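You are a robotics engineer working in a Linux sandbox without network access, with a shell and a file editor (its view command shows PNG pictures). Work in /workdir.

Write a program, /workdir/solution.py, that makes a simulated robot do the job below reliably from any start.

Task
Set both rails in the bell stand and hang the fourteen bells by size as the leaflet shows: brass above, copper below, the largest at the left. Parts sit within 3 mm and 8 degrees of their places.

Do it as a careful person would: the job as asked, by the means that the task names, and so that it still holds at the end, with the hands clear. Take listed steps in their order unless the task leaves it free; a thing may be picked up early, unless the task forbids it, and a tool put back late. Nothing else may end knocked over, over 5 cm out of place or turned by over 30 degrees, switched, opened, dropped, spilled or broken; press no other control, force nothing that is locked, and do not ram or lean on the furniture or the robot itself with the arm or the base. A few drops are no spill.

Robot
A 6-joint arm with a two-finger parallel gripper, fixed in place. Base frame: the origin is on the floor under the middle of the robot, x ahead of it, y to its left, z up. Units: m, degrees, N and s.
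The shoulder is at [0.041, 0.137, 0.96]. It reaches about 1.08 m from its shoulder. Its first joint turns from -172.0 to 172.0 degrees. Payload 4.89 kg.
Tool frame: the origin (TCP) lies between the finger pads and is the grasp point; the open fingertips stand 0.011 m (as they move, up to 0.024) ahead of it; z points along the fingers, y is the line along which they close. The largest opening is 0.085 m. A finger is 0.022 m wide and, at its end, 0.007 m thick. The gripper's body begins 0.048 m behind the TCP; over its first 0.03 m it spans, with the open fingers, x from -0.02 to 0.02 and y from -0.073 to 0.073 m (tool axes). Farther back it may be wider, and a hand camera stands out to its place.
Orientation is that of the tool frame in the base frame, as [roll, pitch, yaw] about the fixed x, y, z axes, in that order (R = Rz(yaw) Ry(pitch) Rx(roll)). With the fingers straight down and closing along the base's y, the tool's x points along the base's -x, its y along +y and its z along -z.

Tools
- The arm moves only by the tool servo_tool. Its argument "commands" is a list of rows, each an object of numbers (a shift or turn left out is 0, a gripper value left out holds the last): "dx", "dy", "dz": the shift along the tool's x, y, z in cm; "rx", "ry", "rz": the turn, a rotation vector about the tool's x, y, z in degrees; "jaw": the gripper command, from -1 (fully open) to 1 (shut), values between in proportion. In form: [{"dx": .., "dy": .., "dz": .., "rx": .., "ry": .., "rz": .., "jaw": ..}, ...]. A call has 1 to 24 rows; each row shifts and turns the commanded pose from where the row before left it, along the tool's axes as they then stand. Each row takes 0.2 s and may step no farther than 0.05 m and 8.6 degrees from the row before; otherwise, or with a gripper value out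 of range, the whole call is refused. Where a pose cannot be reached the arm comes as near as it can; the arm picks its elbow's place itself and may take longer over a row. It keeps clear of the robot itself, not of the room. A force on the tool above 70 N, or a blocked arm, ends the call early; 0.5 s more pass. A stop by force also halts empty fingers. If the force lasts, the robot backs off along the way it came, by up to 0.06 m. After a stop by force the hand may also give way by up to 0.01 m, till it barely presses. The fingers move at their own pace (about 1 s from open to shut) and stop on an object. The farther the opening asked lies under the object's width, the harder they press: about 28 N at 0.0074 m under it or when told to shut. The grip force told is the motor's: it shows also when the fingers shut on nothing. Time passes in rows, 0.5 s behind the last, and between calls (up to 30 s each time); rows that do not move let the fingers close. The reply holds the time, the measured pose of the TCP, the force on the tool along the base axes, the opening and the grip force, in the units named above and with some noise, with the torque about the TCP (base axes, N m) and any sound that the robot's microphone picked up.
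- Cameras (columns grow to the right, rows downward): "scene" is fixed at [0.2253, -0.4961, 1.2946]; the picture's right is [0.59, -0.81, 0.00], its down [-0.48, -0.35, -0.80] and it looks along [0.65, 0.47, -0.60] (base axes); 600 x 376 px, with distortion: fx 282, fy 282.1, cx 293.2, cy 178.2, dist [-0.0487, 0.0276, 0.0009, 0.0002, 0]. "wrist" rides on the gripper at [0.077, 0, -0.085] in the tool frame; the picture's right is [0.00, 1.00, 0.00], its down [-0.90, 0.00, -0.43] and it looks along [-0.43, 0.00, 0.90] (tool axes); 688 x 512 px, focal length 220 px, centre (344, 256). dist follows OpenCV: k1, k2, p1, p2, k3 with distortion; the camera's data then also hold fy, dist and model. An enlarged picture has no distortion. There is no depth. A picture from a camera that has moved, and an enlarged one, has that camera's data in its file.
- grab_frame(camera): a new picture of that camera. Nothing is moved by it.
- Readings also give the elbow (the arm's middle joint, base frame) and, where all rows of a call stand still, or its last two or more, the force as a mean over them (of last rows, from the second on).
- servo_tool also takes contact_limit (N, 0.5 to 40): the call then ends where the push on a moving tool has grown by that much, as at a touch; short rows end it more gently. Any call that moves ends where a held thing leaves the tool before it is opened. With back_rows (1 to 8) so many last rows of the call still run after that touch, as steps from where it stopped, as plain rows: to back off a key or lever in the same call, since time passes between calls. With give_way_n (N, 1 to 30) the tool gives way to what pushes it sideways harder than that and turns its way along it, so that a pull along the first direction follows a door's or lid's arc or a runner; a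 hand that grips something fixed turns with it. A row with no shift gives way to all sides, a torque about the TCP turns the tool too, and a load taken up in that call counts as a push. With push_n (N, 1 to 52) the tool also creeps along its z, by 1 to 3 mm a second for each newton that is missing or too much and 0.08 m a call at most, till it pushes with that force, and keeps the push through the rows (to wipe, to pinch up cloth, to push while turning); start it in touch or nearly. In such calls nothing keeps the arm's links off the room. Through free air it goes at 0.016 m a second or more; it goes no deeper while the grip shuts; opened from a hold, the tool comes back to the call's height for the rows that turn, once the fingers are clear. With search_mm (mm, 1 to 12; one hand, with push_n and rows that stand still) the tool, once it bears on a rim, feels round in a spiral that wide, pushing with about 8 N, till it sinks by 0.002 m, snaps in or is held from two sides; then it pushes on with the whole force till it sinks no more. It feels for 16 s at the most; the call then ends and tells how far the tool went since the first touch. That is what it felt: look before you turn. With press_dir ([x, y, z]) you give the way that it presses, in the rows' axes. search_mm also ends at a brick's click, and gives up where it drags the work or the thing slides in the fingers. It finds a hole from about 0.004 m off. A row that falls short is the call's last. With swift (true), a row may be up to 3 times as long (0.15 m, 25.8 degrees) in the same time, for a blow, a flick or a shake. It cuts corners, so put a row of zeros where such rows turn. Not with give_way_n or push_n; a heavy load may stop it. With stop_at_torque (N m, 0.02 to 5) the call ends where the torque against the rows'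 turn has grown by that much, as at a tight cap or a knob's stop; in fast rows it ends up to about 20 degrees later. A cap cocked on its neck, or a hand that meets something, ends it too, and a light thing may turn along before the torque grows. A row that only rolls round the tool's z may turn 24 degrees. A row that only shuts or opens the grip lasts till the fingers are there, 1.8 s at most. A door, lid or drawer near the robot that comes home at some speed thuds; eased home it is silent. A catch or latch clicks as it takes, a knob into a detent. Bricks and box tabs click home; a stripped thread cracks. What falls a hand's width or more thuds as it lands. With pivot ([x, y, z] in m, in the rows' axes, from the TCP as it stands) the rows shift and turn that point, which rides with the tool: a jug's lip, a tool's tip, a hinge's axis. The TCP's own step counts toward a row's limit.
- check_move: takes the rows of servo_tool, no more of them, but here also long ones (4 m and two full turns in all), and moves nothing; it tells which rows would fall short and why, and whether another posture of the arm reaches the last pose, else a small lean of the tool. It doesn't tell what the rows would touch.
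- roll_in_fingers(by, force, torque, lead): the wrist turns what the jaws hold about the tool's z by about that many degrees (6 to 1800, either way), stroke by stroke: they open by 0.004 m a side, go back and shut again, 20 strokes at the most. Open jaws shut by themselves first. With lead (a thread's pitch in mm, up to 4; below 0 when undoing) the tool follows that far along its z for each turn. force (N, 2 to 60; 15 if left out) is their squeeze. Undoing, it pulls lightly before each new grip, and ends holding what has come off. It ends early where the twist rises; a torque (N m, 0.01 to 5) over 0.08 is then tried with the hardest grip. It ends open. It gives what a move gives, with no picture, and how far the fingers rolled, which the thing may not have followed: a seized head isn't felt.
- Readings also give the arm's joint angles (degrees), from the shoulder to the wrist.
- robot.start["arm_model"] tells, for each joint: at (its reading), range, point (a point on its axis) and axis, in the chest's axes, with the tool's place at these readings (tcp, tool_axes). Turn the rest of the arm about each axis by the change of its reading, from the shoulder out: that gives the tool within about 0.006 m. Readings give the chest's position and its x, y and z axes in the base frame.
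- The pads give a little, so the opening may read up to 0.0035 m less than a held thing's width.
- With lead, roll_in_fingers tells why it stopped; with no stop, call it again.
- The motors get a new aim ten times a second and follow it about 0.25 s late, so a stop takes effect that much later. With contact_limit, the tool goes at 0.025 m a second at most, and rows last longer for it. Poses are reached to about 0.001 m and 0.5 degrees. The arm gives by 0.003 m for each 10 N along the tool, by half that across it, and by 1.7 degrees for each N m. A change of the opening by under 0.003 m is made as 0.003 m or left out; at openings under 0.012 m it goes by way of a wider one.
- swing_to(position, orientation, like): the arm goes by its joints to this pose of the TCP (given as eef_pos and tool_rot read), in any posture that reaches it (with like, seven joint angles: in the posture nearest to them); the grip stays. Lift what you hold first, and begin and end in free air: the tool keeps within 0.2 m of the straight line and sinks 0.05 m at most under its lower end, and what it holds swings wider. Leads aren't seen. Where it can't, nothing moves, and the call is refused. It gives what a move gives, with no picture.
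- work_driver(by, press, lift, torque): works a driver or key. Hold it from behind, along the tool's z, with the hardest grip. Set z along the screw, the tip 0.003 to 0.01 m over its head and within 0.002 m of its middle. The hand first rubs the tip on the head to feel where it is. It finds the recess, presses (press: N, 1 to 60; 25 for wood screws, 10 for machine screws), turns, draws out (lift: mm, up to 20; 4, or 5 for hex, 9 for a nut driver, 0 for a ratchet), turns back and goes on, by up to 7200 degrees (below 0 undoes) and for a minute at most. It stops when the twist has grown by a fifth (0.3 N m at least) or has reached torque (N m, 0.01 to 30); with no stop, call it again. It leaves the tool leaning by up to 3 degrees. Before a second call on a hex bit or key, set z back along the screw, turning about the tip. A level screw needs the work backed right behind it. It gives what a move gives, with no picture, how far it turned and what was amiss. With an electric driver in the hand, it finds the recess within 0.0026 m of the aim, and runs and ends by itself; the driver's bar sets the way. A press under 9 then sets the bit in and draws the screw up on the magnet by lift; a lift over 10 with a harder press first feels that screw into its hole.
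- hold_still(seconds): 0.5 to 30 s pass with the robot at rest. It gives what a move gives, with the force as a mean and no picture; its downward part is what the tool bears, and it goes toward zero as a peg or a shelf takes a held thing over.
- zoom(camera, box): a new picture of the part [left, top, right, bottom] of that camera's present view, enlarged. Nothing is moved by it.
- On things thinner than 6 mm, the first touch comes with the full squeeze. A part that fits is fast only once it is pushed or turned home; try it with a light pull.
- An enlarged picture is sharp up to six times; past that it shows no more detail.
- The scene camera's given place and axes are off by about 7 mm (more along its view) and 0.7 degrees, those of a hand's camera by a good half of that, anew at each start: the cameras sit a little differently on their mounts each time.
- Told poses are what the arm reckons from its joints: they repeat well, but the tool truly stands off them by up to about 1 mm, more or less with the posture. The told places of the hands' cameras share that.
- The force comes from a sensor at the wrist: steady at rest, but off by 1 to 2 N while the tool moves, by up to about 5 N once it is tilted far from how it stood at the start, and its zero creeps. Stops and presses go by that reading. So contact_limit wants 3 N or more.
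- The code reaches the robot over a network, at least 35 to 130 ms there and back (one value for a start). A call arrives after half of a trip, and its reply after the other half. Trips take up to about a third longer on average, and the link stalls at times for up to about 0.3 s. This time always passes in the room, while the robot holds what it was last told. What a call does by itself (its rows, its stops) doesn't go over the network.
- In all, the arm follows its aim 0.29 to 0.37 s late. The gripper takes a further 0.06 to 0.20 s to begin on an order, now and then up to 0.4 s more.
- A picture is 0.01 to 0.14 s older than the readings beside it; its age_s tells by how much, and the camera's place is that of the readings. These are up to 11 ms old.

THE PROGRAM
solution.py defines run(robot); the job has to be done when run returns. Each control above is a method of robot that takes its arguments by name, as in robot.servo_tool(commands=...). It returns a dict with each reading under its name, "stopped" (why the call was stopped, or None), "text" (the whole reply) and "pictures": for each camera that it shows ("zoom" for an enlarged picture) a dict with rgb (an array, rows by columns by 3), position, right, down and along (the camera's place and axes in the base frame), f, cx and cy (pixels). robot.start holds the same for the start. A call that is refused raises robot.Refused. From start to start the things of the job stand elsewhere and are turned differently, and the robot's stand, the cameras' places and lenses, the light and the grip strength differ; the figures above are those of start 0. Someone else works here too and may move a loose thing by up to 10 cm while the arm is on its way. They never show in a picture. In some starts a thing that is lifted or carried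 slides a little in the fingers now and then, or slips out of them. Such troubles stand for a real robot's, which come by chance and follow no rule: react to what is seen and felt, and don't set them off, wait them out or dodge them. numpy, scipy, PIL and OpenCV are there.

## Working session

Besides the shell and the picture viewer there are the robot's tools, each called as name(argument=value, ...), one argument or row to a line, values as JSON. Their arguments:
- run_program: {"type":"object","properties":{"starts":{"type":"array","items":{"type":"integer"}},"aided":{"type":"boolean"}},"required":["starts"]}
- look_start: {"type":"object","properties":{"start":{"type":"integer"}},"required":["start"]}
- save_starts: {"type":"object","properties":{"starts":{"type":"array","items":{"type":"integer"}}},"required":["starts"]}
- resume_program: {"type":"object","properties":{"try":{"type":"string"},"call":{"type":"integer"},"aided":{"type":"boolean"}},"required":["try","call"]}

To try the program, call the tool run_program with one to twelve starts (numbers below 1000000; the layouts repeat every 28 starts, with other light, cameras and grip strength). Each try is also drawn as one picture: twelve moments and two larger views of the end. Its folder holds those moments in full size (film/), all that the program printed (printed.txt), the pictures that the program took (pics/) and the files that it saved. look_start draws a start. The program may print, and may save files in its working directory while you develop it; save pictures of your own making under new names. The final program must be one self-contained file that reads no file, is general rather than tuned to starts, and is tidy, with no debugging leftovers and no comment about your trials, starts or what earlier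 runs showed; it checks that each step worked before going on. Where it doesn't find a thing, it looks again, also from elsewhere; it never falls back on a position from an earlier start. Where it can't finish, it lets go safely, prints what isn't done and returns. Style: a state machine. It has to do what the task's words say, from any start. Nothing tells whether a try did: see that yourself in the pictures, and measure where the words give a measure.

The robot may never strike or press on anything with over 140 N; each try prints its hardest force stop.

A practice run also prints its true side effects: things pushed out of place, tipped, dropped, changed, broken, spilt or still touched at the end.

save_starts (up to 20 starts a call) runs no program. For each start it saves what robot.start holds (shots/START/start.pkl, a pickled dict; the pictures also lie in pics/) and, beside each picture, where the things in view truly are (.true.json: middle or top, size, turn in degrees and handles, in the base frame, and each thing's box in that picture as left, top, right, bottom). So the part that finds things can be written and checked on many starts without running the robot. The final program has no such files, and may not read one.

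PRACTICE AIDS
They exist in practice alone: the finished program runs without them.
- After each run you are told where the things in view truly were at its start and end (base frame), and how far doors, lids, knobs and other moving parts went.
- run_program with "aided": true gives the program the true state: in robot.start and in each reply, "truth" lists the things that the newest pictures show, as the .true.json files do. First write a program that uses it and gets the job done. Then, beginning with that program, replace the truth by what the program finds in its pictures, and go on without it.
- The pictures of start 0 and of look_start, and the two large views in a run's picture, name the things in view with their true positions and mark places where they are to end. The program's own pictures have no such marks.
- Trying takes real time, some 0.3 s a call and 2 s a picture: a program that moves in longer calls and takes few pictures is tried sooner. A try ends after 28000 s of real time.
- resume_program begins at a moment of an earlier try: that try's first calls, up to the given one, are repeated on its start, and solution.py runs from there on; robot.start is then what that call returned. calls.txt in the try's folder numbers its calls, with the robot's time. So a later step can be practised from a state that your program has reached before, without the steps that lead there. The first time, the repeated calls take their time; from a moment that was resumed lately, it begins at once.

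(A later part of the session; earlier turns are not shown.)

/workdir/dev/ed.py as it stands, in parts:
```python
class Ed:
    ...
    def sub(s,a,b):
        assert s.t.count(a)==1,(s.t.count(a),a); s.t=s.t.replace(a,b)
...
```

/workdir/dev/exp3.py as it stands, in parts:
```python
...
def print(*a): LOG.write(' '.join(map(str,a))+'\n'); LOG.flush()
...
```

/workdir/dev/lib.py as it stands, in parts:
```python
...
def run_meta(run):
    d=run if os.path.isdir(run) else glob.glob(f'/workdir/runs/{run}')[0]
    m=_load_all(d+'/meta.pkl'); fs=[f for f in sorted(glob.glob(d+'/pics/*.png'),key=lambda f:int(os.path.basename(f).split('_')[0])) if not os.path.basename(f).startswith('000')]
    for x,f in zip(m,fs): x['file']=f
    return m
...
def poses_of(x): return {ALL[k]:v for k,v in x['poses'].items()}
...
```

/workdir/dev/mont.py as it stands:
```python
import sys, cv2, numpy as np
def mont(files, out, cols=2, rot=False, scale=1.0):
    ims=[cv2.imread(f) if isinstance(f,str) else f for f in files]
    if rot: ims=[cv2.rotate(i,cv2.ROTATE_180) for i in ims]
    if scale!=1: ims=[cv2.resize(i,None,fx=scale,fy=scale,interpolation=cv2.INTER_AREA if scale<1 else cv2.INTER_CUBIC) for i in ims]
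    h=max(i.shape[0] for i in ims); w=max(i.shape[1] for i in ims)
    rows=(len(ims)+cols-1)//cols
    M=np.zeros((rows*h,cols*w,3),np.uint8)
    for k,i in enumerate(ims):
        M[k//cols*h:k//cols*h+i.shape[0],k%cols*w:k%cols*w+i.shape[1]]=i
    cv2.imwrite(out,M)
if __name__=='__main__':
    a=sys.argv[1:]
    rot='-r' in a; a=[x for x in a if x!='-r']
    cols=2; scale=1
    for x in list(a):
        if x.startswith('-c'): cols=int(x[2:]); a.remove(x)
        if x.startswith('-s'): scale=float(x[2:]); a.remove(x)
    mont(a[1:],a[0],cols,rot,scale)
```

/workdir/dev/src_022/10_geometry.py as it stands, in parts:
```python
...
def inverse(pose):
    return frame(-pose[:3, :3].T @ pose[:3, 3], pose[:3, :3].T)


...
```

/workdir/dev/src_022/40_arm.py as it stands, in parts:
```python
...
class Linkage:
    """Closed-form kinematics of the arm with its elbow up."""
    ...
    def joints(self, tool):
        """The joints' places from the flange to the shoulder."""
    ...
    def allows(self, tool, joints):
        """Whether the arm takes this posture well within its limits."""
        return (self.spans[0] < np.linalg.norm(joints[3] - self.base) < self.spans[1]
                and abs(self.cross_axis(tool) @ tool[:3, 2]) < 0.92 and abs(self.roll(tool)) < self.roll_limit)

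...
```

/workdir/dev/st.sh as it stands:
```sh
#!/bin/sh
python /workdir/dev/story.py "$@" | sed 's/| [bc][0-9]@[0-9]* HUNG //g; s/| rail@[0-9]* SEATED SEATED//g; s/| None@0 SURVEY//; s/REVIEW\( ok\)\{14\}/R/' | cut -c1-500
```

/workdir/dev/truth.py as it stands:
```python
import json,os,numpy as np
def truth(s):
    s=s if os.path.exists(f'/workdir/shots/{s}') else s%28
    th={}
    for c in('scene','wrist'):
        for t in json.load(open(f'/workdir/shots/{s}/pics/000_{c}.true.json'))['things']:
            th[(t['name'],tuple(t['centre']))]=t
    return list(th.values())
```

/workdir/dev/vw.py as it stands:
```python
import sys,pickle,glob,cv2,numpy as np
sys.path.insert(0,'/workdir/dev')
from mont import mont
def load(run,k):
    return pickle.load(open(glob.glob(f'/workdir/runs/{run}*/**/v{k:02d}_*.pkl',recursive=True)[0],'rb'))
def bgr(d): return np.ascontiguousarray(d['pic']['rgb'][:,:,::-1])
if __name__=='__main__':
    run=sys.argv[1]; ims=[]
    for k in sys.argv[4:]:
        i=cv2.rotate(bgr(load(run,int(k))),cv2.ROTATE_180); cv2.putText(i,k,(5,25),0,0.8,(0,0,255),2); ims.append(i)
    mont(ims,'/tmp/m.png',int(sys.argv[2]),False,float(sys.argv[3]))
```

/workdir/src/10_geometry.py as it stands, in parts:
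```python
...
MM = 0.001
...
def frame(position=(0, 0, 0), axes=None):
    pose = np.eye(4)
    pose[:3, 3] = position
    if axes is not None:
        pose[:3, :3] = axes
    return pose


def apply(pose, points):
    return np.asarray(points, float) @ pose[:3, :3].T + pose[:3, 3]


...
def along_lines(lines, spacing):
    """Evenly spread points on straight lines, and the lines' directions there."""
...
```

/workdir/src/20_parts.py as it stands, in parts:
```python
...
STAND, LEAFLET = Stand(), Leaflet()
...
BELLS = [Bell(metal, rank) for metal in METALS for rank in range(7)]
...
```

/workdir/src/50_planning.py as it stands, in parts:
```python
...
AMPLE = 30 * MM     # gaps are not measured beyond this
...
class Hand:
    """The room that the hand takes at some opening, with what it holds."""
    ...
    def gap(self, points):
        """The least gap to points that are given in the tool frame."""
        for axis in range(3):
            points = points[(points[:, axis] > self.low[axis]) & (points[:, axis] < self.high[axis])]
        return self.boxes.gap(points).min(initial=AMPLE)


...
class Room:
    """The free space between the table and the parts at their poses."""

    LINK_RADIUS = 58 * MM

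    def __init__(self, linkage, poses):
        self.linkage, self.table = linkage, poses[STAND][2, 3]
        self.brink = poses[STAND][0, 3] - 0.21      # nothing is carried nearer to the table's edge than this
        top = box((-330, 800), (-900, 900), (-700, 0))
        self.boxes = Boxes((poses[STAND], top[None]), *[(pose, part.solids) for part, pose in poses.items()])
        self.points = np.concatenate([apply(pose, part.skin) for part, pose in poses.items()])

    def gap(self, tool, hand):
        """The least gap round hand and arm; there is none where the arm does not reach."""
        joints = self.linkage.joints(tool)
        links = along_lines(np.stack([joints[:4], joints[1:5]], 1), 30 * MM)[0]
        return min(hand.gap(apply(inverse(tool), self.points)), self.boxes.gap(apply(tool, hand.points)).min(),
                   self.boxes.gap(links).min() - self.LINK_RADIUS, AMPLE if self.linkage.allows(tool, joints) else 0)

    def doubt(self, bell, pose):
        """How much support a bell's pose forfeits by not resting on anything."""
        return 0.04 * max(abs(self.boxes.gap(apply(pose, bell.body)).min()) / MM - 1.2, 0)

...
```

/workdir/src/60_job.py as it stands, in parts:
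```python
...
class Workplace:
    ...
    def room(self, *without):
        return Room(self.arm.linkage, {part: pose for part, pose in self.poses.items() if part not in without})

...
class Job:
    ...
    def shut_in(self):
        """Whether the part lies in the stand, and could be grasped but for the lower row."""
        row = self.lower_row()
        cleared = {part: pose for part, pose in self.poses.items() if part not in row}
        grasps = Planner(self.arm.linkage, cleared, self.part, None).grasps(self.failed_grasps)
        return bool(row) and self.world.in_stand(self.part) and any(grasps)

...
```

```bash
cd /workdir && OMP_NUM_THREADS=1 python - <<'E'
exec(open('/workdir/dev/lib.py').read())
m=run_meta('024_start113'); x=[x for x in m if x['call']==382][0]
st=pickle.load(open('shots/1/start.pkl','rb')); L=Linkage(st); print(L.base,L.offset,L.upper,L.fore,L.wrist,L.hand)
# base of this start from the elbow readings
E=np.array([x['last']['elbow'] for x in m]); from scipy.optimize import least_squares
r=least_squares(lambda p:np.linalg.norm(E-p[:3],axis=1)-p[3],[0,0,0.96,0.42]); print(r.x,abs(r.fun).max()); L.base=r.x[:3]
P=poses_of(x); room=Room(L,{k:v for k,v in P.items() if k is not BELLS[6]})
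for z in (0.8099,0.8053,0.7735):
    T=frame((0.6204-(0.032 if z<0.8 else 0),-0.1908,z),Rotation.from_euler('xyz',x['last']['tool_rot'],degrees=True).as_matrix())
    J=L.joints(T); print(z,room.gap(T,Hand(0.034)),room.boxes.gap(J)); print((apply(inverse(P[STAND]),J)*1000).round())
    links=along_lines(np.stack([J[:4],J[1:5]],1),0.01)[0]; g=room.boxes.gap(links); print(g.min(),(apply(inverse(P[STAND]),links[g.argmin()])*1000).round())
E
ls runs/024_start113/film
```

```text
[0.06   0.0001 0.9601] 0.13397242 0.42499567189978116 0.39199796404938436 0.09996328000000002 0.24199697999999997
[ 0.0599 -0.0001  0.9605  0.4246] 0.0006898109526972118
0.8099 0.005948566 [0.0798 0.0591 0.1544 0.1941 0.5084 0.4632]
[[ -76. -165.  171.]
 [  -5. -161.  242.]
 [ -74. -131.  308.]
 [-128. -254.  309.]
 [-443. -115.  496.]
 [-738.   15.  219.]]
0.059731305 [  -9. -161.  239.]
0.8053 0.003484048 [0.0764 0.0568 0.1514 0.1918 0.5063 0.4632]
[[ -76. -165.  167.]
 [  -5. -161.  238.]
 [ -74. -131.  304.]
 [-128. -254.  304.]
 [-442. -115.  494.]
 [-738.   15.  219.]]
0.05774247 [  -9. -161.  234.]
0.7735 0.00083736423 [0.085  0.0772 0.1589 0.2094 0.5155 0.4632]
[[-107. -165.  135.]
 [ -37. -162.  206.]
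 [-105. -130.  272.]
 [-162. -252.  272.]
 [-450. -118.  501.]
 [-738.   15.  219.]]
0.07667825 [ -83. -164.  160.]
00_0s.png
01_24s.png
02_89s.png
03_116s.png
04_154s.png
05_197s.png
06_273s.png
07_340s.png
08_428s.png
09_531s.png
10_729s.png
11_852s.png
```

```bash
cd /workdir && PYTHONPATH=dev python - <<'E'
from ed import Ed
with Ed('src/50_planning.py') as e:
    e.sub("    LINK_RADIUS = 58 * MM\n","    LINK_RADIUS, JOINT_RADIUS = 58 * MM, 82 * MM\n")
    e.sub('''        return min(hand.gap(apply(inverse(tool), self.points)), self.boxes.gap(apply(tool, hand.points)).min(),
                   self.boxes.gap(links).min() - self.LINK_RADIUS, AMPLE if self.linkage.allows(tool, joints) else 0)
''','''        return min(hand.gap(apply(inverse(tool), self.points)),
                   self.boxes.gap(apply(tool, hand.points)).min(),
                   self.boxes.gap(links).min() - self.LINK_RADIUS,
                   self.boxes.gap(joints[1:5]).min() - self.JOINT_RADIUS,
                   AMPLE if self.linkage.allows(tool, joints) else 0)
''')
E
dev/build.sh; grep -h "blocked" runs/*/log.txt | wc -l;  grep -l "blocked" runs/*/log.txt
```

```text
2055 solution.py
1
runs/024_start113/log.txt
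```

run_program(
  starts=[124,125,126,127,130,133,135,141,146,147,149,151],
)

```text
start 124: the program ran to its end; ended at 643 s after 351 calls; force stops 0; side effects: none; picture: runs/025_start124/film.png
truly, at the start (base frame, m): bell stand middle [0.898, -0.001, 0.845], turned -93.0 degrees; hook rail middle [0.666, -0.013, 0.769], turned -88.0 degrees; hook rail middle [0.726, -0.011, 0.769], turned -88.0 degrees; brass cone bell middle [0.784, 0.404, 0.779], turned -90.0 degrees; brass cone bell middle [0.717, 0.28, 0.778], turned -1.0 degrees; brass cone bell middle [0.894, 0.4, 0.776], turned -90.0 degrees; brass cone bell middle [0.809, 0.283, 0.774], turned -153.0 degrees; brass cone bell middle [0.84, 0.345, 0.772], turned -90.0 degrees; brass cone bell middle [0.87, 0.265, 0.77], turned -151.0 degrees; brass cone bell middle [0.668, 0.401, 0.768], turned 141.0 degrees; copper cow bell middle [0.854, -0.424, 0.779], turned 39.0 degrees; copper cow bell middle [0.691, -0.292, 0.777], turned -106.0 degrees; copper cow bell middle [0.746, -0.33, 0.775], turned -111.0 degrees; copper cow bell middle [0.83, -0.362, 0.773], turned -90.0 degrees; copper cow bell middle [0.856, -0.281, 0.771], turned -169.0 degrees; copper cow bell middle [0.688, -0.417, 0.769], turned 145.0 degrees
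truly, at the end (base frame, m): bell stand middle [0.898, -0.001, 0.845], turned -93.0 degrees; hook rail middle [0.865, 0.0, 0.836], turned -93.0 degrees; hook rail middle [0.93, -0.002, 0.936], turned -93.0 degrees; brass cone bell middle [0.93, 0.166, 0.902], turned -93.0 degrees; brass cone bell middle [0.928, 0.11, 0.904], turned 88.0 degrees; brass cone bell middle [0.925, 0.054, 0.906], turned -93.0 degrees; brass cone bell middle [0.922, -0.002, 0.908], turned -94.0 degrees; brass cone bell middle [0.92, -0.058, 0.91], turned -93.0 degrees; brass cone bell middle [0.917, -0.114, 0.912], turned -93.0 degrees; brass cone bell middle [0.916, -0.17, 0.914], turned 88.0 degrees; copper cow bell middle [0.866, 0.168, 0.803], turned 87.0 degrees; copper cow bell middle [0.863, 0.112, 0.805], turned -95.0 degrees; copper cow bell middle [0.86, 0.056, 0.807], turned -92.0 degrees; copper cow bell middle [0.858, 0.0, 0.809], turned -93.0 degrees; copper cow bell middle [0.857, -0.056, 0.811], turned 87.0 degrees; copper cow bell middle [0.853, -0.112, 0.812], turned 87.0 degrees
Both rails are set and all fourteen bells hang.

start 125: the program ran to its end; ended at 749 s after 405 calls; force stops 0; side effects: none; picture: runs/025_start125/film.png
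truly, at the start (base frame, m): bell stand middle [0.748, 0.03, 0.845], turned -90.0 degrees; hook rail middle [0.518, 0.042, 0.769], turned -89.0 degrees; hook rail middle [0.578, 0.042, 0.769], turned -89.0 degrees; brass cone bell middle [0.625, 0.437, 0.779], turned -175.0 degrees; brass cone bell middle [0.541, 0.365, 0.778], turned -94.0 degrees; brass cone bell middle [0.754, 0.423, 0.776], turned 128.0 degrees; brass cone bell middle [0.625, 0.344, 0.774], turned -94.0 degrees; brass cone bell middle [0.68, 0.372, 0.772], turned -21.0 degrees; brass cone bell middle [0.735, 0.342, 0.77], turned -94.0 degrees; brass cone bell middle [0.541, 0.462, 0.768], turned -69.0 degrees; copper cow bell middle [0.739, -0.367, 0.779], turned -87.0 degrees; copper cow bell middle [0.552, -0.295, 0.777], turned -6.0 degrees; copper cow bell middle [0.61, -0.285, 0.775], turned 174.0 degrees; copper cow bell middle [0.681, -0.315, 0.773], turned -87.0 degrees; copper cow bell middle [0.707, -0.25, 0.771], turned 41.0 degrees; copper cow bell middle [0.544, -0.368, 0.769], turned -87.0 degrees
truly, at the end (base frame, m): bell stand middle [0.748, 0.03, 0.845], turned -90.0 degrees; hook rail middle [0.715, 0.03, 0.836], turned -90.0 degrees; hook rail middle [0.78, 0.031, 0.936], turned -90.0 degrees; brass cone bell middle [0.773, 0.199, 0.902], turned -93.0 degrees; brass cone bell middle [0.774, 0.143, 0.904], turned 89.0 degrees; brass cone bell middle [0.773, 0.087, 0.906], turned 89.0 degrees; brass cone bell middle [0.774, 0.031, 0.908], turned 90.0 degrees; brass cone bell middle [0.774, -0.025, 0.91], turned 89.0 degrees; brass cone bell middle [0.774, -0.081, 0.912], turned 90.0 degrees; brass cone bell middle [0.774, -0.137, 0.914], turned -90.0 degrees; copper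 cow bell middle [0.711, 0.198, 0.803], turned -92.0 degrees; copper cow bell middle [0.709, 0.142, 0.805], turned -90.0 degrees; copper cow bell middle [0.708, 0.086, 0.807], turned 91.0 degrees; copper cow bell middle [0.707, 0.03, 0.809], turned -90.0 degrees; copper cow bell middle [0.707, -0.026, 0.811], turned -91.0 degrees; copper cow bell middle [0.707, -0.082, 0.813], turned 88.0 degrees
Both rails are set and all fourteen bells hang.

start 126: the program ran to its end; ended at 782 s after 410 calls; force stops 0; side effects: none; picture: runs/025_start126/film.png
truly, at the start (base frame, m): bell stand middle [0.735, -0.06, 0.845], turned -90.0 degrees; hook rail middle [0.5, -0.051, 0.769], turned -93.0 degrees; hook rail middle [0.56, -0.054, 0.769], turned -93.0 degrees; brass cone bell middle [0.633, 0.358, 0.779], turned -93.0 degrees; brass cone bell middle [0.541, 0.259, 0.778], turned -93.0 degrees; brass cone bell middle [0.742, 0.347, 0.776], turned -93.0 degrees; brass cone bell middle [0.602, 0.244, 0.774], turned 89.0 degrees; brass cone bell middle [0.655, 0.296, 0.772], turned -167.0 degrees; brass cone bell middle [0.717, 0.236, 0.77], turned 40.0 degrees; brass cone bell middle [0.54, 0.336, 0.768], turned 92.0 degrees; copper cow bell middle [0.718, -0.488, 0.779], turned 139.0 degrees; copper cow bell middle [0.586, -0.4, 0.777], turned -164.0 degrees; copper cow bell middle [0.642, -0.358, 0.775], turned -92.0 degrees; copper cow bell middle [0.695, -0.42, 0.773], turned -92.0 degrees; copper cow bell middle [0.752, -0.367, 0.771], turned -92.0 degrees; copper cow bell middle [0.554, -0.46, 0.769], turned -92.0 degrees
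truly, at the end (base frame, m): bell stand middle [0.735, -0.06, 0.845], turned -90.0 degrees; hook rail middle [0.702, -0.06, 0.836], turned -90.0 degrees; hook rail middle [0.767, -0.06, 0.936], turned -90.0 degrees; brass cone bell middle [0.76, 0.108, 0.902], turned 90.0 degrees; brass cone bell middle [0.762, 0.052, 0.904], turned -90.0 degrees; brass cone bell middle [0.759, -0.004, 0.906], turned 88.0 degrees; brass cone bell middle [0.76, -0.06, 0.908], turned 88.0 degrees; brass cone bell middle [0.761, -0.116, 0.91], turned -90.0 degrees; brass cone bell middle [0.761, -0.172, 0.912], turned 90.0 degrees; brass cone bell middle [0.761, -0.228, 0.914], turned -89.0 degrees; copper cow bell middle [0.695, 0.108, 0.803], turned 90.0 degrees; copper cow bell middle [0.696, 0.051, 0.805], turned -90.0 degrees; copper cow bell middle [0.695, -0.004, 0.807], turned -90.0 degrees; copper cow bell middle [0.695, -0.06, 0.809], turned -90.0 degrees; copper cow bell middle [0.695, -0.117, 0.811], turned -90.0 degrees; copper cow bell middle [0.695, -0.172, 0.813], turned -90.0 degrees
Both rails are set and all fourteen bells hang.

start 127: the program ran to its end; ended at 828 s after 450 calls; force stops 0; side effects: none; picture: runs/025_start127/film.png
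truly, at the start (base frame, m): bell stand middle [0.836, -0.097, 0.845], turned -92.0 degrees; hook rail middle [0.608, -0.114, 0.769], turned -92.0 degrees; hook rail middle [0.668, -0.116, 0.769], turned -92.0 degrees; brass cone bell middle [0.713, 0.313, 0.779], turned -89.0 degrees; brass cone bell middle [0.667, 0.185, 0.778], turned 37.0 degrees; brass cone bell middle [0.81, 0.312, 0.776], turned 94.0 degrees; brass cone bell middle [0.746, 0.19, 0.774], turned -16.0 degrees; brass cone bell middle [0.769, 0.254, 0.772], turned -89.0 degrees; brass cone bell middle [0.826, 0.2, 0.77], turned -89.0 degrees; brass cone bell middle [0.608, 0.331, 0.768], turned -62.0 degrees; copper cow bell middle [0.847, -0.533, 0.779], turned -53.0 degrees; copper cow bell middle [0.696, -0.396, 0.777], turned -91.0 degrees; copper cow bell middle [0.748, -0.439, 0.775], turned 82.0 degrees; copper cow bell middle [0.802, -0.468, 0.773], turned -90.0 degrees; copper cow bell middle [0.858, -0.413, 0.771], turned -90.0 degrees; copper cow bell middle [0.698, -0.517, 0.769], turned 157.0 degrees
truly, at the end (base frame, m): bell stand middle [0.836, -0.097, 0.845], turned -92.0 degrees; hook rail middle [0.804, -0.095, 0.836], turned -92.0 degrees; hook rail middle [0.869, -0.098, 0.936], turned -92.0 degrees; brass cone bell middle [0.867, 0.07, 0.902], turned -91.0 degrees; brass cone bell middle [0.865, 0.014, 0.904], turned -92.0 degrees; brass cone bell middle [0.863, -0.042, 0.906], turned 86.0 degrees; brass cone bell middle [0.861, -0.098, 0.908], turned 88.0 degrees; brass cone bell middle [0.859, -0.154, 0.91], turned -92.0 degrees; brass cone bell middle [0.857, -0.21, 0.912], turned 88.0 degrees; brass cone bell middle [0.857, -0.266, 0.914], turned -92.0 degrees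; copper cow bell middle [0.801, 0.072, 0.803], turned -92.0 degrees; copper cow bell middle [0.8, 0.016, 0.805], turned -93.0 degrees; copper cow bell middle [0.798, -0.039, 0.807], turned 89.0 degrees; copper cow bell middle [0.797, -0.095, 0.809], turned -91.0 degrees; copper cow bell middle [0.794, -0.151, 0.811], turned -93.0 degrees; copper cow bell middle [0.792, -0.207, 0.812], turned 88.0 degrees
Both rails are set and all fourteen bells hang.

start 130: the program ran to its end; ended at 674 s after 382 calls; force stops 0; side effects: none; picture: runs/025_start130/film.png
truly, at the start (base frame, m): bell stand middle [0.885, -0.057, 0.845], turned -86.0 degrees; hook rail middle [0.652, -0.069, 0.769], turned -89.0 degrees; hook rail middle [0.712, -0.068, 0.769], turned -89.0 degrees; brass cone bell middle [0.715, 0.332, 0.779], turned 74.0 degrees; brass cone bell middle [0.691, 0.251, 0.778], turned -93.0 degrees; brass cone bell middle [0.863, 0.34, 0.776], turned 178.0 degrees; brass cone bell middle [0.747, 0.242, 0.774], turned 7.0 degrees; brass cone bell middle [0.833, 0.289, 0.772], turned -93.0 degrees; brass cone bell middle [0.861, 0.23, 0.77], turned -149.0 degrees; brass cone bell middle [0.606, 0.356, 0.751], turned 0.0 degrees; copper cow bell middle [0.885, -0.466, 0.779], turned -86.0 degrees; copper cow bell middle [0.718, -0.387, 0.777], turned -16.0 degrees; copper cow bell middle [0.768, -0.358, 0.775], turned -86.0 degrees; copper cow bell middle [0.826, -0.414, 0.773], turned -86.0 degrees; copper cow bell middle [0.874, -0.372, 0.771], turned -140.0 degrees; copper cow bell middle [0.687, -0.454, 0.769], turned 25.0 degrees
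truly, at the end (base frame, m): bell stand middle [0.885, -0.057, 0.845], turned -86.0 degrees; hook rail middle [0.852, -0.059, 0.836], turned -86.0 degrees; hook rail middle [0.917, -0.055, 0.936], turned -86.0 degrees; brass cone bell middle [0.897, 0.112, 0.902], turned -85.0 degrees; brass cone bell middle [0.901, 0.056, 0.904], turned -85.0 degrees; brass cone bell middle [0.906, 0.0, 0.906], turned 94.0 degrees; brass cone bell middle [0.909, -0.055, 0.908], turned -86.0 degrees; brass cone bell middle [0.913, -0.112, 0.91], turned -85.0 degrees; brass cone bell middle [0.919, -0.167, 0.912], turned -86.0 degrees; brass cone bell middle [0.923, -0.223, 0.914], turned -86.0 degrees; copper cow bell middle [0.832, 0.107, 0.803], turned -86.0 degrees; copper cow bell middle [0.836, 0.052, 0.805], turned 93.0 degrees; copper cow bell middle [0.84, -0.004, 0.807], turned -85.0 degrees; copper cow bell middle [0.844, -0.06, 0.809], turned -86.0 degrees; copper cow bell middle [0.848, -0.116, 0.811], turned -88.0 degrees; copper cow bell middle [0.853, -0.172, 0.812], turned -86.0 degrees
Both rails are set and all fourteen bells hang.

start 133: the program ran to its end; ended at 713 s after 372 calls; force stops 0; side effects: none; picture: runs/025_start133/film.png
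truly, at the start (base frame, m): bell stand middle [0.785, -0.06, 0.845], turned -90.0 degrees; hook rail middle [0.525, -0.079, 0.759], turned -95.0 degrees; hook rail middle [0.627, -0.051, 0.769], turned -95.0 degrees; brass cone bell middle [0.669, 0.364, 0.779], turned 87.0 degrees; brass cone bell middle [0.599, 0.246, 0.778], turned 40.0 degrees; brass cone bell middle [0.78, 0.367, 0.776], turned -168.0 degrees; brass cone bell middle [0.671, 0.27, 0.774], turned -32.0 degrees; brass cone bell middle [0.73, 0.294, 0.772], turned -91.0 degrees; brass cone bell middle [0.749, 0.231, 0.77], turned 173.0 degrees; brass cone bell middle [0.581, 0.321, 0.768], turned -118.0 degrees; copper cow bell middle [0.78, -0.471, 0.779], turned -92.0 degrees; copper cow bell middle [0.588, -0.365, 0.777], turned -92.0 degrees; copper cow bell middle [0.649, -0.376, 0.775], turned 126.0 degrees; copper cow bell middle [0.721, -0.436, 0.773], turned 8.0 degrees; copper cow bell middle [0.806, -0.382, 0.771], turned -90.0 degrees; copper cow bell middle [0.585, -0.455, 0.769], turned -92.0 degrees
truly, at the end (base frame, m): bell stand middle [0.785, -0.06, 0.845], turned -90.0 degrees; hook rail middle [0.817, -0.059, 0.936], turned -90.0 degrees; hook rail middle [0.752, -0.059, 0.836], turned -90.0 degrees; brass cone bell middle [0.81, 0.109, 0.902], turned -89.0 degrees; brass cone bell middle [0.81, 0.053, 0.904], turned -90.0 degrees; brass cone bell middle [0.81, -0.003, 0.906], turned -90.0 degrees; brass cone bell middle [0.81, -0.059, 0.908], turned 89.0 degrees; brass cone bell middle [0.81, -0.115, 0.91], turned -90.0 degrees; brass cone bell middle [0.81, -0.171, 0.912], turned -90.0 degrees; brass cone bell middle [0.811, -0.227, 0.914], turned 90.0 degrees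; copper cow bell middle [0.746, 0.109, 0.803], turned -90.0 degrees; copper cow bell middle [0.744, 0.053, 0.805], turned 89.0 degrees; copper cow bell middle [0.745, -0.002, 0.807], turned 90.0 degrees; copper cow bell middle [0.745, -0.059, 0.809], turned -90.0 degrees; copper cow bell middle [0.745, -0.115, 0.811], turned -90.0 degrees; copper cow bell middle [0.744, -0.171, 0.813], turned 89.0 degrees
Both rails are set and all fourteen bells hang.

start 135: the program ran to its end; ended at 712 s after 383 calls; force stops 0; side effects: none; picture: runs/025_start135/film.png
truly, at the start (base frame, m): bell stand middle [0.885, 0.083, 0.845], turned -89.0 degrees; hook rail middle [0.657, 0.094, 0.769], turned -89.0 degrees; hook rail middle [0.74, 0.041, 0.767], turned -85.0 degrees; brass cone bell middle [0.739, 0.507, 0.779], turned 98.0 degrees; brass cone bell middle [0.69, 0.397, 0.778], turned -90.0 degrees; brass cone bell middle [0.973, 0.499, 0.77], turned -116.0 degrees; brass cone bell middle [0.746, 0.391, 0.774], turned 6.0 degrees; brass cone bell middle [0.83, 0.442, 0.772], turned -90.0 degrees; brass cone bell middle [0.885, 0.387, 0.77], turned -90.0 degrees; brass cone bell middle [0.669, 0.521, 0.768], turned -129.0 degrees; copper cow bell middle [0.885, -0.317, 0.779], turned -90.0 degrees; copper cow bell middle [0.69, -0.217, 0.777], turned -90.0 degrees; copper cow bell middle [0.8, -0.209, 0.775], turned -22.0 degrees; copper cow bell middle [0.83, -0.262, 0.773], turned -90.0 degrees; copper cow bell middle [0.885, -0.207, 0.771], turned -90.0 degrees; copper cow bell middle [0.709, -0.282, 0.769], turned 154.0 degrees
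truly, at the end (base frame, m): bell stand middle [0.885, 0.083, 0.845], turned -89.0 degrees; hook rail middle [0.852, 0.083, 0.836], turned -89.0 degrees; hook rail middle [0.917, 0.084, 0.936], turned -89.0 degrees; brass cone bell middle [0.907, 0.252, 0.902], turned 89.0 degrees; brass cone bell middle [0.908, 0.196, 0.904], turned 90.0 degrees; brass cone bell middle [0.908, 0.14, 0.906], turned 92.0 degrees; brass cone bell middle [0.91, 0.084, 0.908], turned -91.0 degrees; brass cone bell middle [0.912, 0.028, 0.91], turned -89.0 degrees; brass cone bell middle [0.911, -0.028, 0.912], turned -89.0 degrees; brass cone bell middle [0.912, -0.084, 0.913], turned 92.0 degrees; copper cow bell middle [0.843, 0.251, 0.803], turned -90.0 degrees; copper cow bell middle [0.844, 0.195, 0.805], turned -89.0 degrees; copper cow bell middle [0.844, 0.139, 0.807], turned -88.0 degrees; copper cow bell middle [0.845, 0.083, 0.809], turned -89.0 degrees; copper cow bell middle [0.846, 0.027, 0.811], turned -89.0 degrees; copper cow bell middle [0.847, -0.029, 0.812], turned 91.0 degrees
Both rails are set and all fourteen bells hang.

start 141: the program ran to its end; ended at 886 s after 474 calls; force stops 0; side effects: none; picture: runs/025_start141/film.png
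truly, at the start (base frame, m): bell stand middle [0.799, -0.024, 0.845], turned -91.0 degrees; hook rail middle [0.557, -0.011, 0.769], turned -94.0 degrees; hook rail middle [0.617, -0.015, 0.769], turned -94.0 degrees; brass cone bell middle [0.711, 0.426, 0.779], turned 46.0 degrees; brass cone bell middle [0.599, 0.312, 0.778], turned -89.0 degrees; brass cone bell middle [0.792, 0.416, 0.776], turned -89.0 degrees; brass cone bell middle [0.675, 0.327, 0.774], turned 7.0 degrees; brass cone bell middle [0.738, 0.36, 0.772], turned -89.0 degrees; brass cone bell middle [0.763, 0.282, 0.77], turned -135.0 degrees; brass cone bell middle [0.58, 0.424, 0.768], turned -126.0 degrees; copper cow bell middle [0.76, -0.421, 0.779], turned 149.0 degrees; copper cow bell middle [0.607, -0.3, 0.777], turned 92.0 degrees; copper cow bell middle [0.669, -0.285, 0.775], turned 12.0 degrees; copper cow bell middle [0.73, -0.362, 0.773], turned -90.0 degrees; copper cow bell middle [0.785, -0.346, 0.771], turned 113.0 degrees; copper cow bell middle [0.573, -0.421, 0.769], turned -124.0 degrees
truly, at the end (base frame, m): bell stand middle [0.799, -0.024, 0.845], turned -91.0 degrees; hook rail middle [0.766, -0.023, 0.836], turned -91.0 degrees; hook rail middle [0.831, -0.023, 0.936], turned -91.0 degrees; brass cone bell middle [0.826, 0.145, 0.902], turned -91.0 degrees; brass cone bell middle [0.825, 0.089, 0.904], turned 89.0 degrees; brass cone bell middle [0.825, 0.033, 0.906], turned -91.0 degrees; brass cone bell middle [0.823, -0.023, 0.908], turned 89.0 degrees; brass cone bell middle [0.822, -0.079, 0.91], turned 93.0 degrees; brass cone bell middle [0.822, -0.135, 0.912], turned -90.0 degrees; brass cone bell middle [0.822, -0.191, 0.913], turned 89.0 degrees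; copper cow bell middle [0.76, 0.145, 0.803], turned 89.0 degrees; copper cow bell middle [0.76, 0.089, 0.805], turned -90.0 degrees; copper cow bell middle [0.759, 0.033, 0.807], turned -90.0 degrees; copper cow bell middle [0.758, -0.023, 0.809], turned -90.0 degrees; copper cow bell middle [0.758, -0.079, 0.811], turned 90.0 degrees; copper cow bell middle [0.757, -0.135, 0.813], turned -93.0 degrees
SET_DOWN: there is no free spot to set copper bell 6 down
SET_DOWN: there is no free spot to set copper bell 6 down
Both rails are set and all fourteen bells hang.

start 146: the program ran to its end; ended at 690 s after 382 calls; force stops 0; side effects: none; picture: runs/025_start146/film.png
truly, at the start (base frame, m): bell stand middle [0.885, 0.04, 0.845], turned -90.0 degrees; hook rail middle [0.636, 0.007, 0.76], turned -94.0 degrees; hook rail middle [0.727, 0.04, 0.769], turned -90.0 degrees; brass cone bell middle [0.789, 0.463, 0.779], turned 164.0 degrees; brass cone bell middle [0.705, 0.37, 0.778], turned -42.0 degrees; brass cone bell middle [0.962, 0.422, 0.77], turned -169.0 degrees; brass cone bell middle [0.775, 0.332, 0.774], turned -90.0 degrees; brass cone bell middle [0.83, 0.392, 0.772], turned -90.0 degrees; brass cone bell middle [0.885, 0.337, 0.77], turned -90.0 degrees; brass cone bell middle [0.666, 0.446, 0.768], turned -180.0 degrees; copper cow bell middle [0.885, -0.367, 0.779], turned -90.0 degrees; copper cow bell middle [0.675, -0.281, 0.777], turned 149.0 degrees; copper cow bell middle [0.751, -0.267, 0.775], turned -40.0 degrees; copper cow bell middle [0.83, -0.312, 0.773], turned -90.0 degrees; copper cow bell middle [0.908, -0.283, 0.771], turned -10.0 degrees; copper cow bell middle [0.666, -0.35, 0.769], turned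 44.0 degrees
truly, at the end (base frame, m): bell stand middle [0.885, 0.04, 0.845], turned -90.0 degrees; hook rail middle [0.917, 0.041, 0.936], turned -90.0 degrees; hook rail middle [0.852, 0.04, 0.836], turned -90.0 degrees; brass cone bell middle [0.91, 0.208, 0.902], turned 90.0 degrees; brass cone bell middle [0.91, 0.153, 0.904], turned 90.0 degrees; brass cone bell middle [0.91, 0.097, 0.906], turned 89.0 degrees; brass cone bell middle [0.911, 0.041, 0.908], turned 90.0 degrees; brass cone bell middle [0.91, -0.015, 0.91], turned -90.0 degrees; brass cone bell middle [0.91, -0.071, 0.912], turned -89.0 degrees; brass cone bell middle [0.91, -0.127, 0.913], turned 90.0 degrees; copper cow bell middle [0.845, 0.208, 0.803], turned -91.0 degrees; copper cow bell middle [0.845, 0.152, 0.805], turned 92.0 degrees; copper cow bell middle [0.845, 0.096, 0.807], turned -90.0 degrees; copper cow bell middle [0.845, 0.04, 0.809], turned -91.0 degrees; copper cow bell middle [0.846, -0.015, 0.811], turned -90.0 degrees; copper cow bell middle [0.846, -0.072, 0.813], turned 90.0 degrees
Both rails are set and all fourteen bells hang.

start 147: the program ran to its end; ended at 719 s after 392 calls; force stops 0; side effects: none; picture: runs/025_start147/film.png
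truly, at the start (base frame, m): bell stand middle [0.737, 0.051, 0.845], turned -89.0 degrees; hook rail middle [0.519, 0.03, 0.769], turned -94.0 degrees; hook rail middle [0.579, 0.026, 0.769], turned -94.0 degrees; brass cone bell middle [0.642, 0.441, 0.779], turned -49.0 degrees; brass cone bell middle [0.55, 0.325, 0.778], turned 55.0 degrees; brass cone bell middle [0.822, 0.446, 0.77], turned 179.0 degrees; brass cone bell middle [0.631, 0.35, 0.774], turned -120.0 degrees; brass cone bell middle [0.71, 0.392, 0.772], turned -3.0 degrees; brass cone bell middle [0.734, 0.347, 0.77], turned -89.0 degrees; brass cone bell middle [0.537, 0.443, 0.768], turned -89.0 degrees; copper cow bell middle [0.735, -0.367, 0.779], turned -90.0 degrees; copper cow bell middle [0.54, -0.267, 0.777], turned -90.0 degrees; copper cow bell middle [0.606, -0.256, 0.775], turned 95.0 degrees; copper cow bell middle [0.68, -0.312, 0.773], turned -90.0 degrees; copper cow bell middle [0.735, -0.257, 0.771], turned -90.0 degrees; copper cow bell middle [0.54, -0.357, 0.769], turned -90.0 degrees
truly, at the end (base frame, m): bell stand middle [0.737, 0.051, 0.845], turned -89.0 degrees; hook rail middle [0.704, 0.051, 0.836], turned -89.0 degrees; hook rail middle [0.769, 0.052, 0.936], turned -89.0 degrees; brass cone bell middle [0.76, 0.22, 0.902], turned -88.0 degrees; brass cone bell middle [0.761, 0.164, 0.904], turned -91.0 degrees; brass cone bell middle [0.762, 0.108, 0.906], turned 91.0 degrees; brass cone bell middle [0.762, 0.052, 0.908], turned 91.0 degrees; brass cone bell middle [0.764, -0.004, 0.91], turned 90.0 degrees; brass cone bell middle [0.763, -0.06, 0.912], turned -93.0 degrees; brass cone bell middle [0.764, -0.116, 0.914], turned 91.0 degrees; copper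 cow bell middle [0.695, 0.219, 0.803], turned -91.0 degrees; copper cow bell middle [0.696, 0.163, 0.805], turned -88.0 degrees; copper cow bell middle [0.696, 0.107, 0.807], turned 91.0 degrees; copper cow bell middle [0.696, 0.051, 0.809], turned -89.0 degrees; copper cow bell middle [0.698, -0.005, 0.811], turned -89.0 degrees; copper cow bell middle [0.698, -0.061, 0.812], turned 91.0 degrees
Both rails are set and all fourteen bells hang.

start 149: the program ran to its end; ended at 633 s after 351 calls; force stops 0; side effects: none; picture: runs/025_start149/film.png
truly, at the start (base frame, m): bell stand middle [0.789, -0.053, 0.845], turned -92.0 degrees; hook rail middle [0.567, -0.057, 0.769], turned -88.0 degrees; hook rail middle [0.627, -0.055, 0.769], turned -88.0 degrees; brass cone bell middle [0.659, 0.362, 0.779], turned 80.0 degrees; brass cone bell middle [0.59, 0.247, 0.778], turned -90.0 degrees; brass cone bell middle [0.791, 0.313, 0.776], turned -64.0 degrees; brass cone bell middle [0.681, 0.24, 0.774], turned -4.0 degrees; brass cone bell middle [0.73, 0.292, 0.772], turned -90.0 degrees; brass cone bell middle [0.785, 0.237, 0.77], turned -90.0 degrees; brass cone bell middle [0.526, 0.315, 0.762], turned 151.0 degrees; copper cow bell middle [0.725, -0.484, 0.779], turned 164.0 degrees; copper cow bell middle [0.567, -0.369, 0.777], turned -93.0 degrees; copper cow bell middle [0.63, -0.359, 0.775], turned 50.0 degrees; copper cow bell middle [0.702, -0.408, 0.773], turned -5.0 degrees; copper cow bell middle [0.732, -0.344, 0.771], turned 68.0 degrees; copper cow bell middle [0.597, -0.45, 0.769], turned -28.0 degrees
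truly, at the end (base frame, m): bell stand middle [0.788, -0.053, 0.845], turned -92.0 degrees; hook rail middle [0.756, -0.052, 0.836], turned -92.0 degrees; hook rail middle [0.821, -0.054, 0.936], turned -92.0 degrees; brass cone bell middle [0.82, 0.114, 0.902], turned -91.0 degrees; brass cone bell middle [0.817, 0.058, 0.904], turned -92.0 degrees; brass cone bell middle [0.815, 0.002, 0.906], turned -93.0 degrees; brass cone bell middle [0.814, -0.054, 0.908], turned -93.0 degrees; brass cone bell middle [0.811, -0.11, 0.91], turned -93.0 degrees; brass cone bell middle [0.81, -0.166, 0.912], turned -92.0 degrees; brass cone bell middle [0.808, -0.222, 0.914], turned -92.0 degrees; copper cow bell middle [0.755, 0.116, 0.803], turned 88.0 degrees; copper cow bell middle [0.753, 0.06, 0.805], turned 87.0 degrees; copper cow bell middle [0.751, 0.004, 0.807], turned 88.0 degrees; copper cow bell middle [0.748, -0.051, 0.809], turned -93.0 degrees; copper cow bell middle [0.746, -0.108, 0.811], turned 86.0 degrees; copper cow bell middle [0.744, -0.164, 0.812], turned -93.0 degrees
Both rails are set and all fourteen bells hang.

start 151: the program ran to its end; ended at 703 s after 384 calls; force stops 0; side effects: none; picture: runs/025_start151/film.png
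truly, at the start (base frame, m): bell stand middle [0.785, 0.037, 0.845], turned -92.0 degrees; hook rail middle [0.566, 0.047, 0.769], turned -92.0 degrees; hook rail middle [0.626, 0.045, 0.769], turned -92.0 degrees; brass cone bell middle [0.68, 0.472, 0.779], turned 84.0 degrees; brass cone bell middle [0.584, 0.355, 0.778], turned -87.0 degrees; brass cone bell middle [0.875, 0.415, 0.77], turned -98.0 degrees; brass cone bell middle [0.654, 0.331, 0.774], turned -84.0 degrees; brass cone bell middle [0.721, 0.407, 0.772], turned -87.0 degrees; brass cone bell middle [0.766, 0.354, 0.77], turned 57.0 degrees; brass cone bell middle [0.561, 0.438, 0.768], turned -19.0 degrees; copper cow bell middle [0.774, -0.365, 0.779], turned -88.0 degrees; copper cow bell middle [0.575, -0.272, 0.777], turned -88.0 degrees; copper cow bell middle [0.634, -0.28, 0.775], turned 58.0 degrees; copper cow bell middle [0.717, -0.312, 0.773], turned -88.0 degrees; copper cow bell middle [0.755, -0.237, 0.771], turned 9.0 degrees; copper cow bell middle [0.612, -0.36, 0.769], turned 58.0 degrees
truly, at the end (base frame, m): bell stand middle [0.785, 0.037, 0.845], turned -92.0 degrees; hook rail middle [0.752, 0.039, 0.836], turned -92.0 degrees; hook rail middle [0.817, 0.036, 0.936], turned -92.0 degrees; brass cone bell middle [0.817, 0.204, 0.902], turned -91.0 degrees; brass cone bell middle [0.816, 0.148, 0.904], turned 88.0 degrees; brass cone bell middle [0.812, 0.092, 0.906], turned -92.0 degrees; brass cone bell middle [0.81, 0.036, 0.908], turned -94.0 degrees; brass cone bell middle [0.809, -0.02, 0.91], turned 88.0 degrees; brass cone bell middle [0.806, -0.076, 0.912], turned -92.0 degrees; brass cone bell middle [0.804, -0.132, 0.914], turned 87.0 degrees; copper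 cow bell middle [0.752, 0.207, 0.803], turned 88.0 degrees; copper cow bell middle [0.75, 0.151, 0.805], turned 87.0 degrees; copper cow bell middle [0.747, 0.095, 0.807], turned 87.0 degrees; copper cow bell middle [0.745, 0.039, 0.809], turned -92.0 degrees; copper cow bell middle [0.743, -0.017, 0.811], turned -94.0 degrees; copper cow bell middle [0.74, -0.073, 0.812], turned 88.0 degrees
Both rails are set and all fourteen bells hang.
```

```bash
cd /workdir && dev/st.sh 025
```

```text
025_start124   R
025_start125  | rail@44 P c LEFT ?53 (-89,11,8) SEATED SEATED | b2@116 P c H BAD HUNG | b5@192 P ?196 (-122,425,48u) HUNG REVIEW ok ok ok ok ok ok ok ok ok ok BAD ok ok ok
025_start126   | b1@76 P c LEFT ?86 (-244,186,14) aside HUNG | c7@357 P c H BAD HUNG R
025_start127   | b3@114 P LEFT ?122 (-26,406,54u) HUNG | b5@165 P c LEFT ?174 (-79,283,47u) HUNG | b6@198 P c LEFT ?207 (-224,-38,11) aside HUNG | b7@255 ?255 (-227,428,40u) HUNG | c1@286 P LEFT ?294 (-5,-438,64u) HUNG R
025_start130   | b7@187 ?187 (-290,414,11) aside HUNG R
025_start133   | b3@114 P ?117 (-39,402,55u) HUNG | c1@217 P HUNG R
025_start135   | b3@114 aside P ?141 (-171,34,54u) HUNG | c2@258 P nr c H ok R
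025_start141   | b6@171 P ?174 (-27,369,43u) P c LEFT ?188 (-31,331,10) aside aside HUNG | c6@370 P c nr down nr stuck P c nr down nr stuck HUNG | c7@421 P c H LEFT ?433 (-89,-183,31u) HUNG R
025_start146  | rail@38 SEATED P ?60 (-138,-5,28u) SEATED | b3@122 aside HUNG R
025_start147   | b2@94 P ?97 (-165,334,59u) HUNG | c1@218 P c LEFT ?228 (-138,159,60u) HUNG | c4@288 P LEFT ?296 (-57,-362,48u) HUNG R
025_start149   R
025_start151   | b4@134 P c H BAD HUNG | c1@228 P ?231 (-83,-406,60u) HUNG R
```

```bash
cd /workdir; awk '/call 370 /{f=1} /call 421 /{f=0} f' runs/025_start141/log.txt | grep "grasp\|no route\|LOWER\|stopped" | cut -c1-150; grep -h "no route" runs/023*/log.txt runs/025_start135/log.txt | cut -c1-150
```

```text
    grasp cost 0.0 final True w 20.7/21.2 (0.0037 0.0000 -0.0088 | 0 -22 0) CARRY
    no route (0.5770 -0.4242 0.8311 | -180 22 -33) (0.6220 -0.1348 0.8240 | -180 22 179) 0.029272707 0.015240066
    no route (0.5770 -0.4242 0.8311 | -180 22 -33) (0.6062 -0.0391 0.8172 | -180 23 179) 0.029617481 0.020472309
LOWER copper bell 6 call 377 t 714.1 real 780 cpu 63
   [call 378 t 718.9 stopped in row 16: the force on the tool changed  [0.577, -0.4234, 0.7949] [-0.7, -0.3, -0.4] 0.0207 ]
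    grasp cost 0.0 final True w 20.7/21.2 (0.0037 0.0000 -0.0088 | 0 -22 0) CARRY
    no route (0.5775 -0.4237 0.8322 | 180 22 -34) (0.6229 -0.1345 0.8240 | 180 22 179) 0.03 0.015240062
    no route (0.5775 -0.4237 0.8322 | 180 22 -34) (0.6074 -0.0391 0.8173 | 180 22 179) 0.03 0.020472309
LOWER copper bell 6 call 394 t 751.8 real 810 cpu 66
   [call 395 t 756.5 stopped in row 17: the force on the tool changed  [0.5767, -0.4232, 0.7955] [0.1, -0.1, -0.6] 0.0207 ]
    grasp cost 0.0 final True w 20.7/21.2 (-0.0037 0.0000 -0.0088 | 0 -22 180) CARRY
    no route (0.7107 -0.2616 0.8459 | -180 22 -8) (0.6118 0.0946 0.8377 | 180 22 -179) 0.029427305 0.027030906
    no route (0.8256 0.2337 0.9134 | -180 30 -137) (0.7126 -0.2176 0.8552 | 180 22 -1) 0.03 0.03
    no route (0.8269 0.2374 0.9156 | -180 30 -137) (0.7138 -0.2149 0.8558 | 180 22 -1) 0.03 0.03
```

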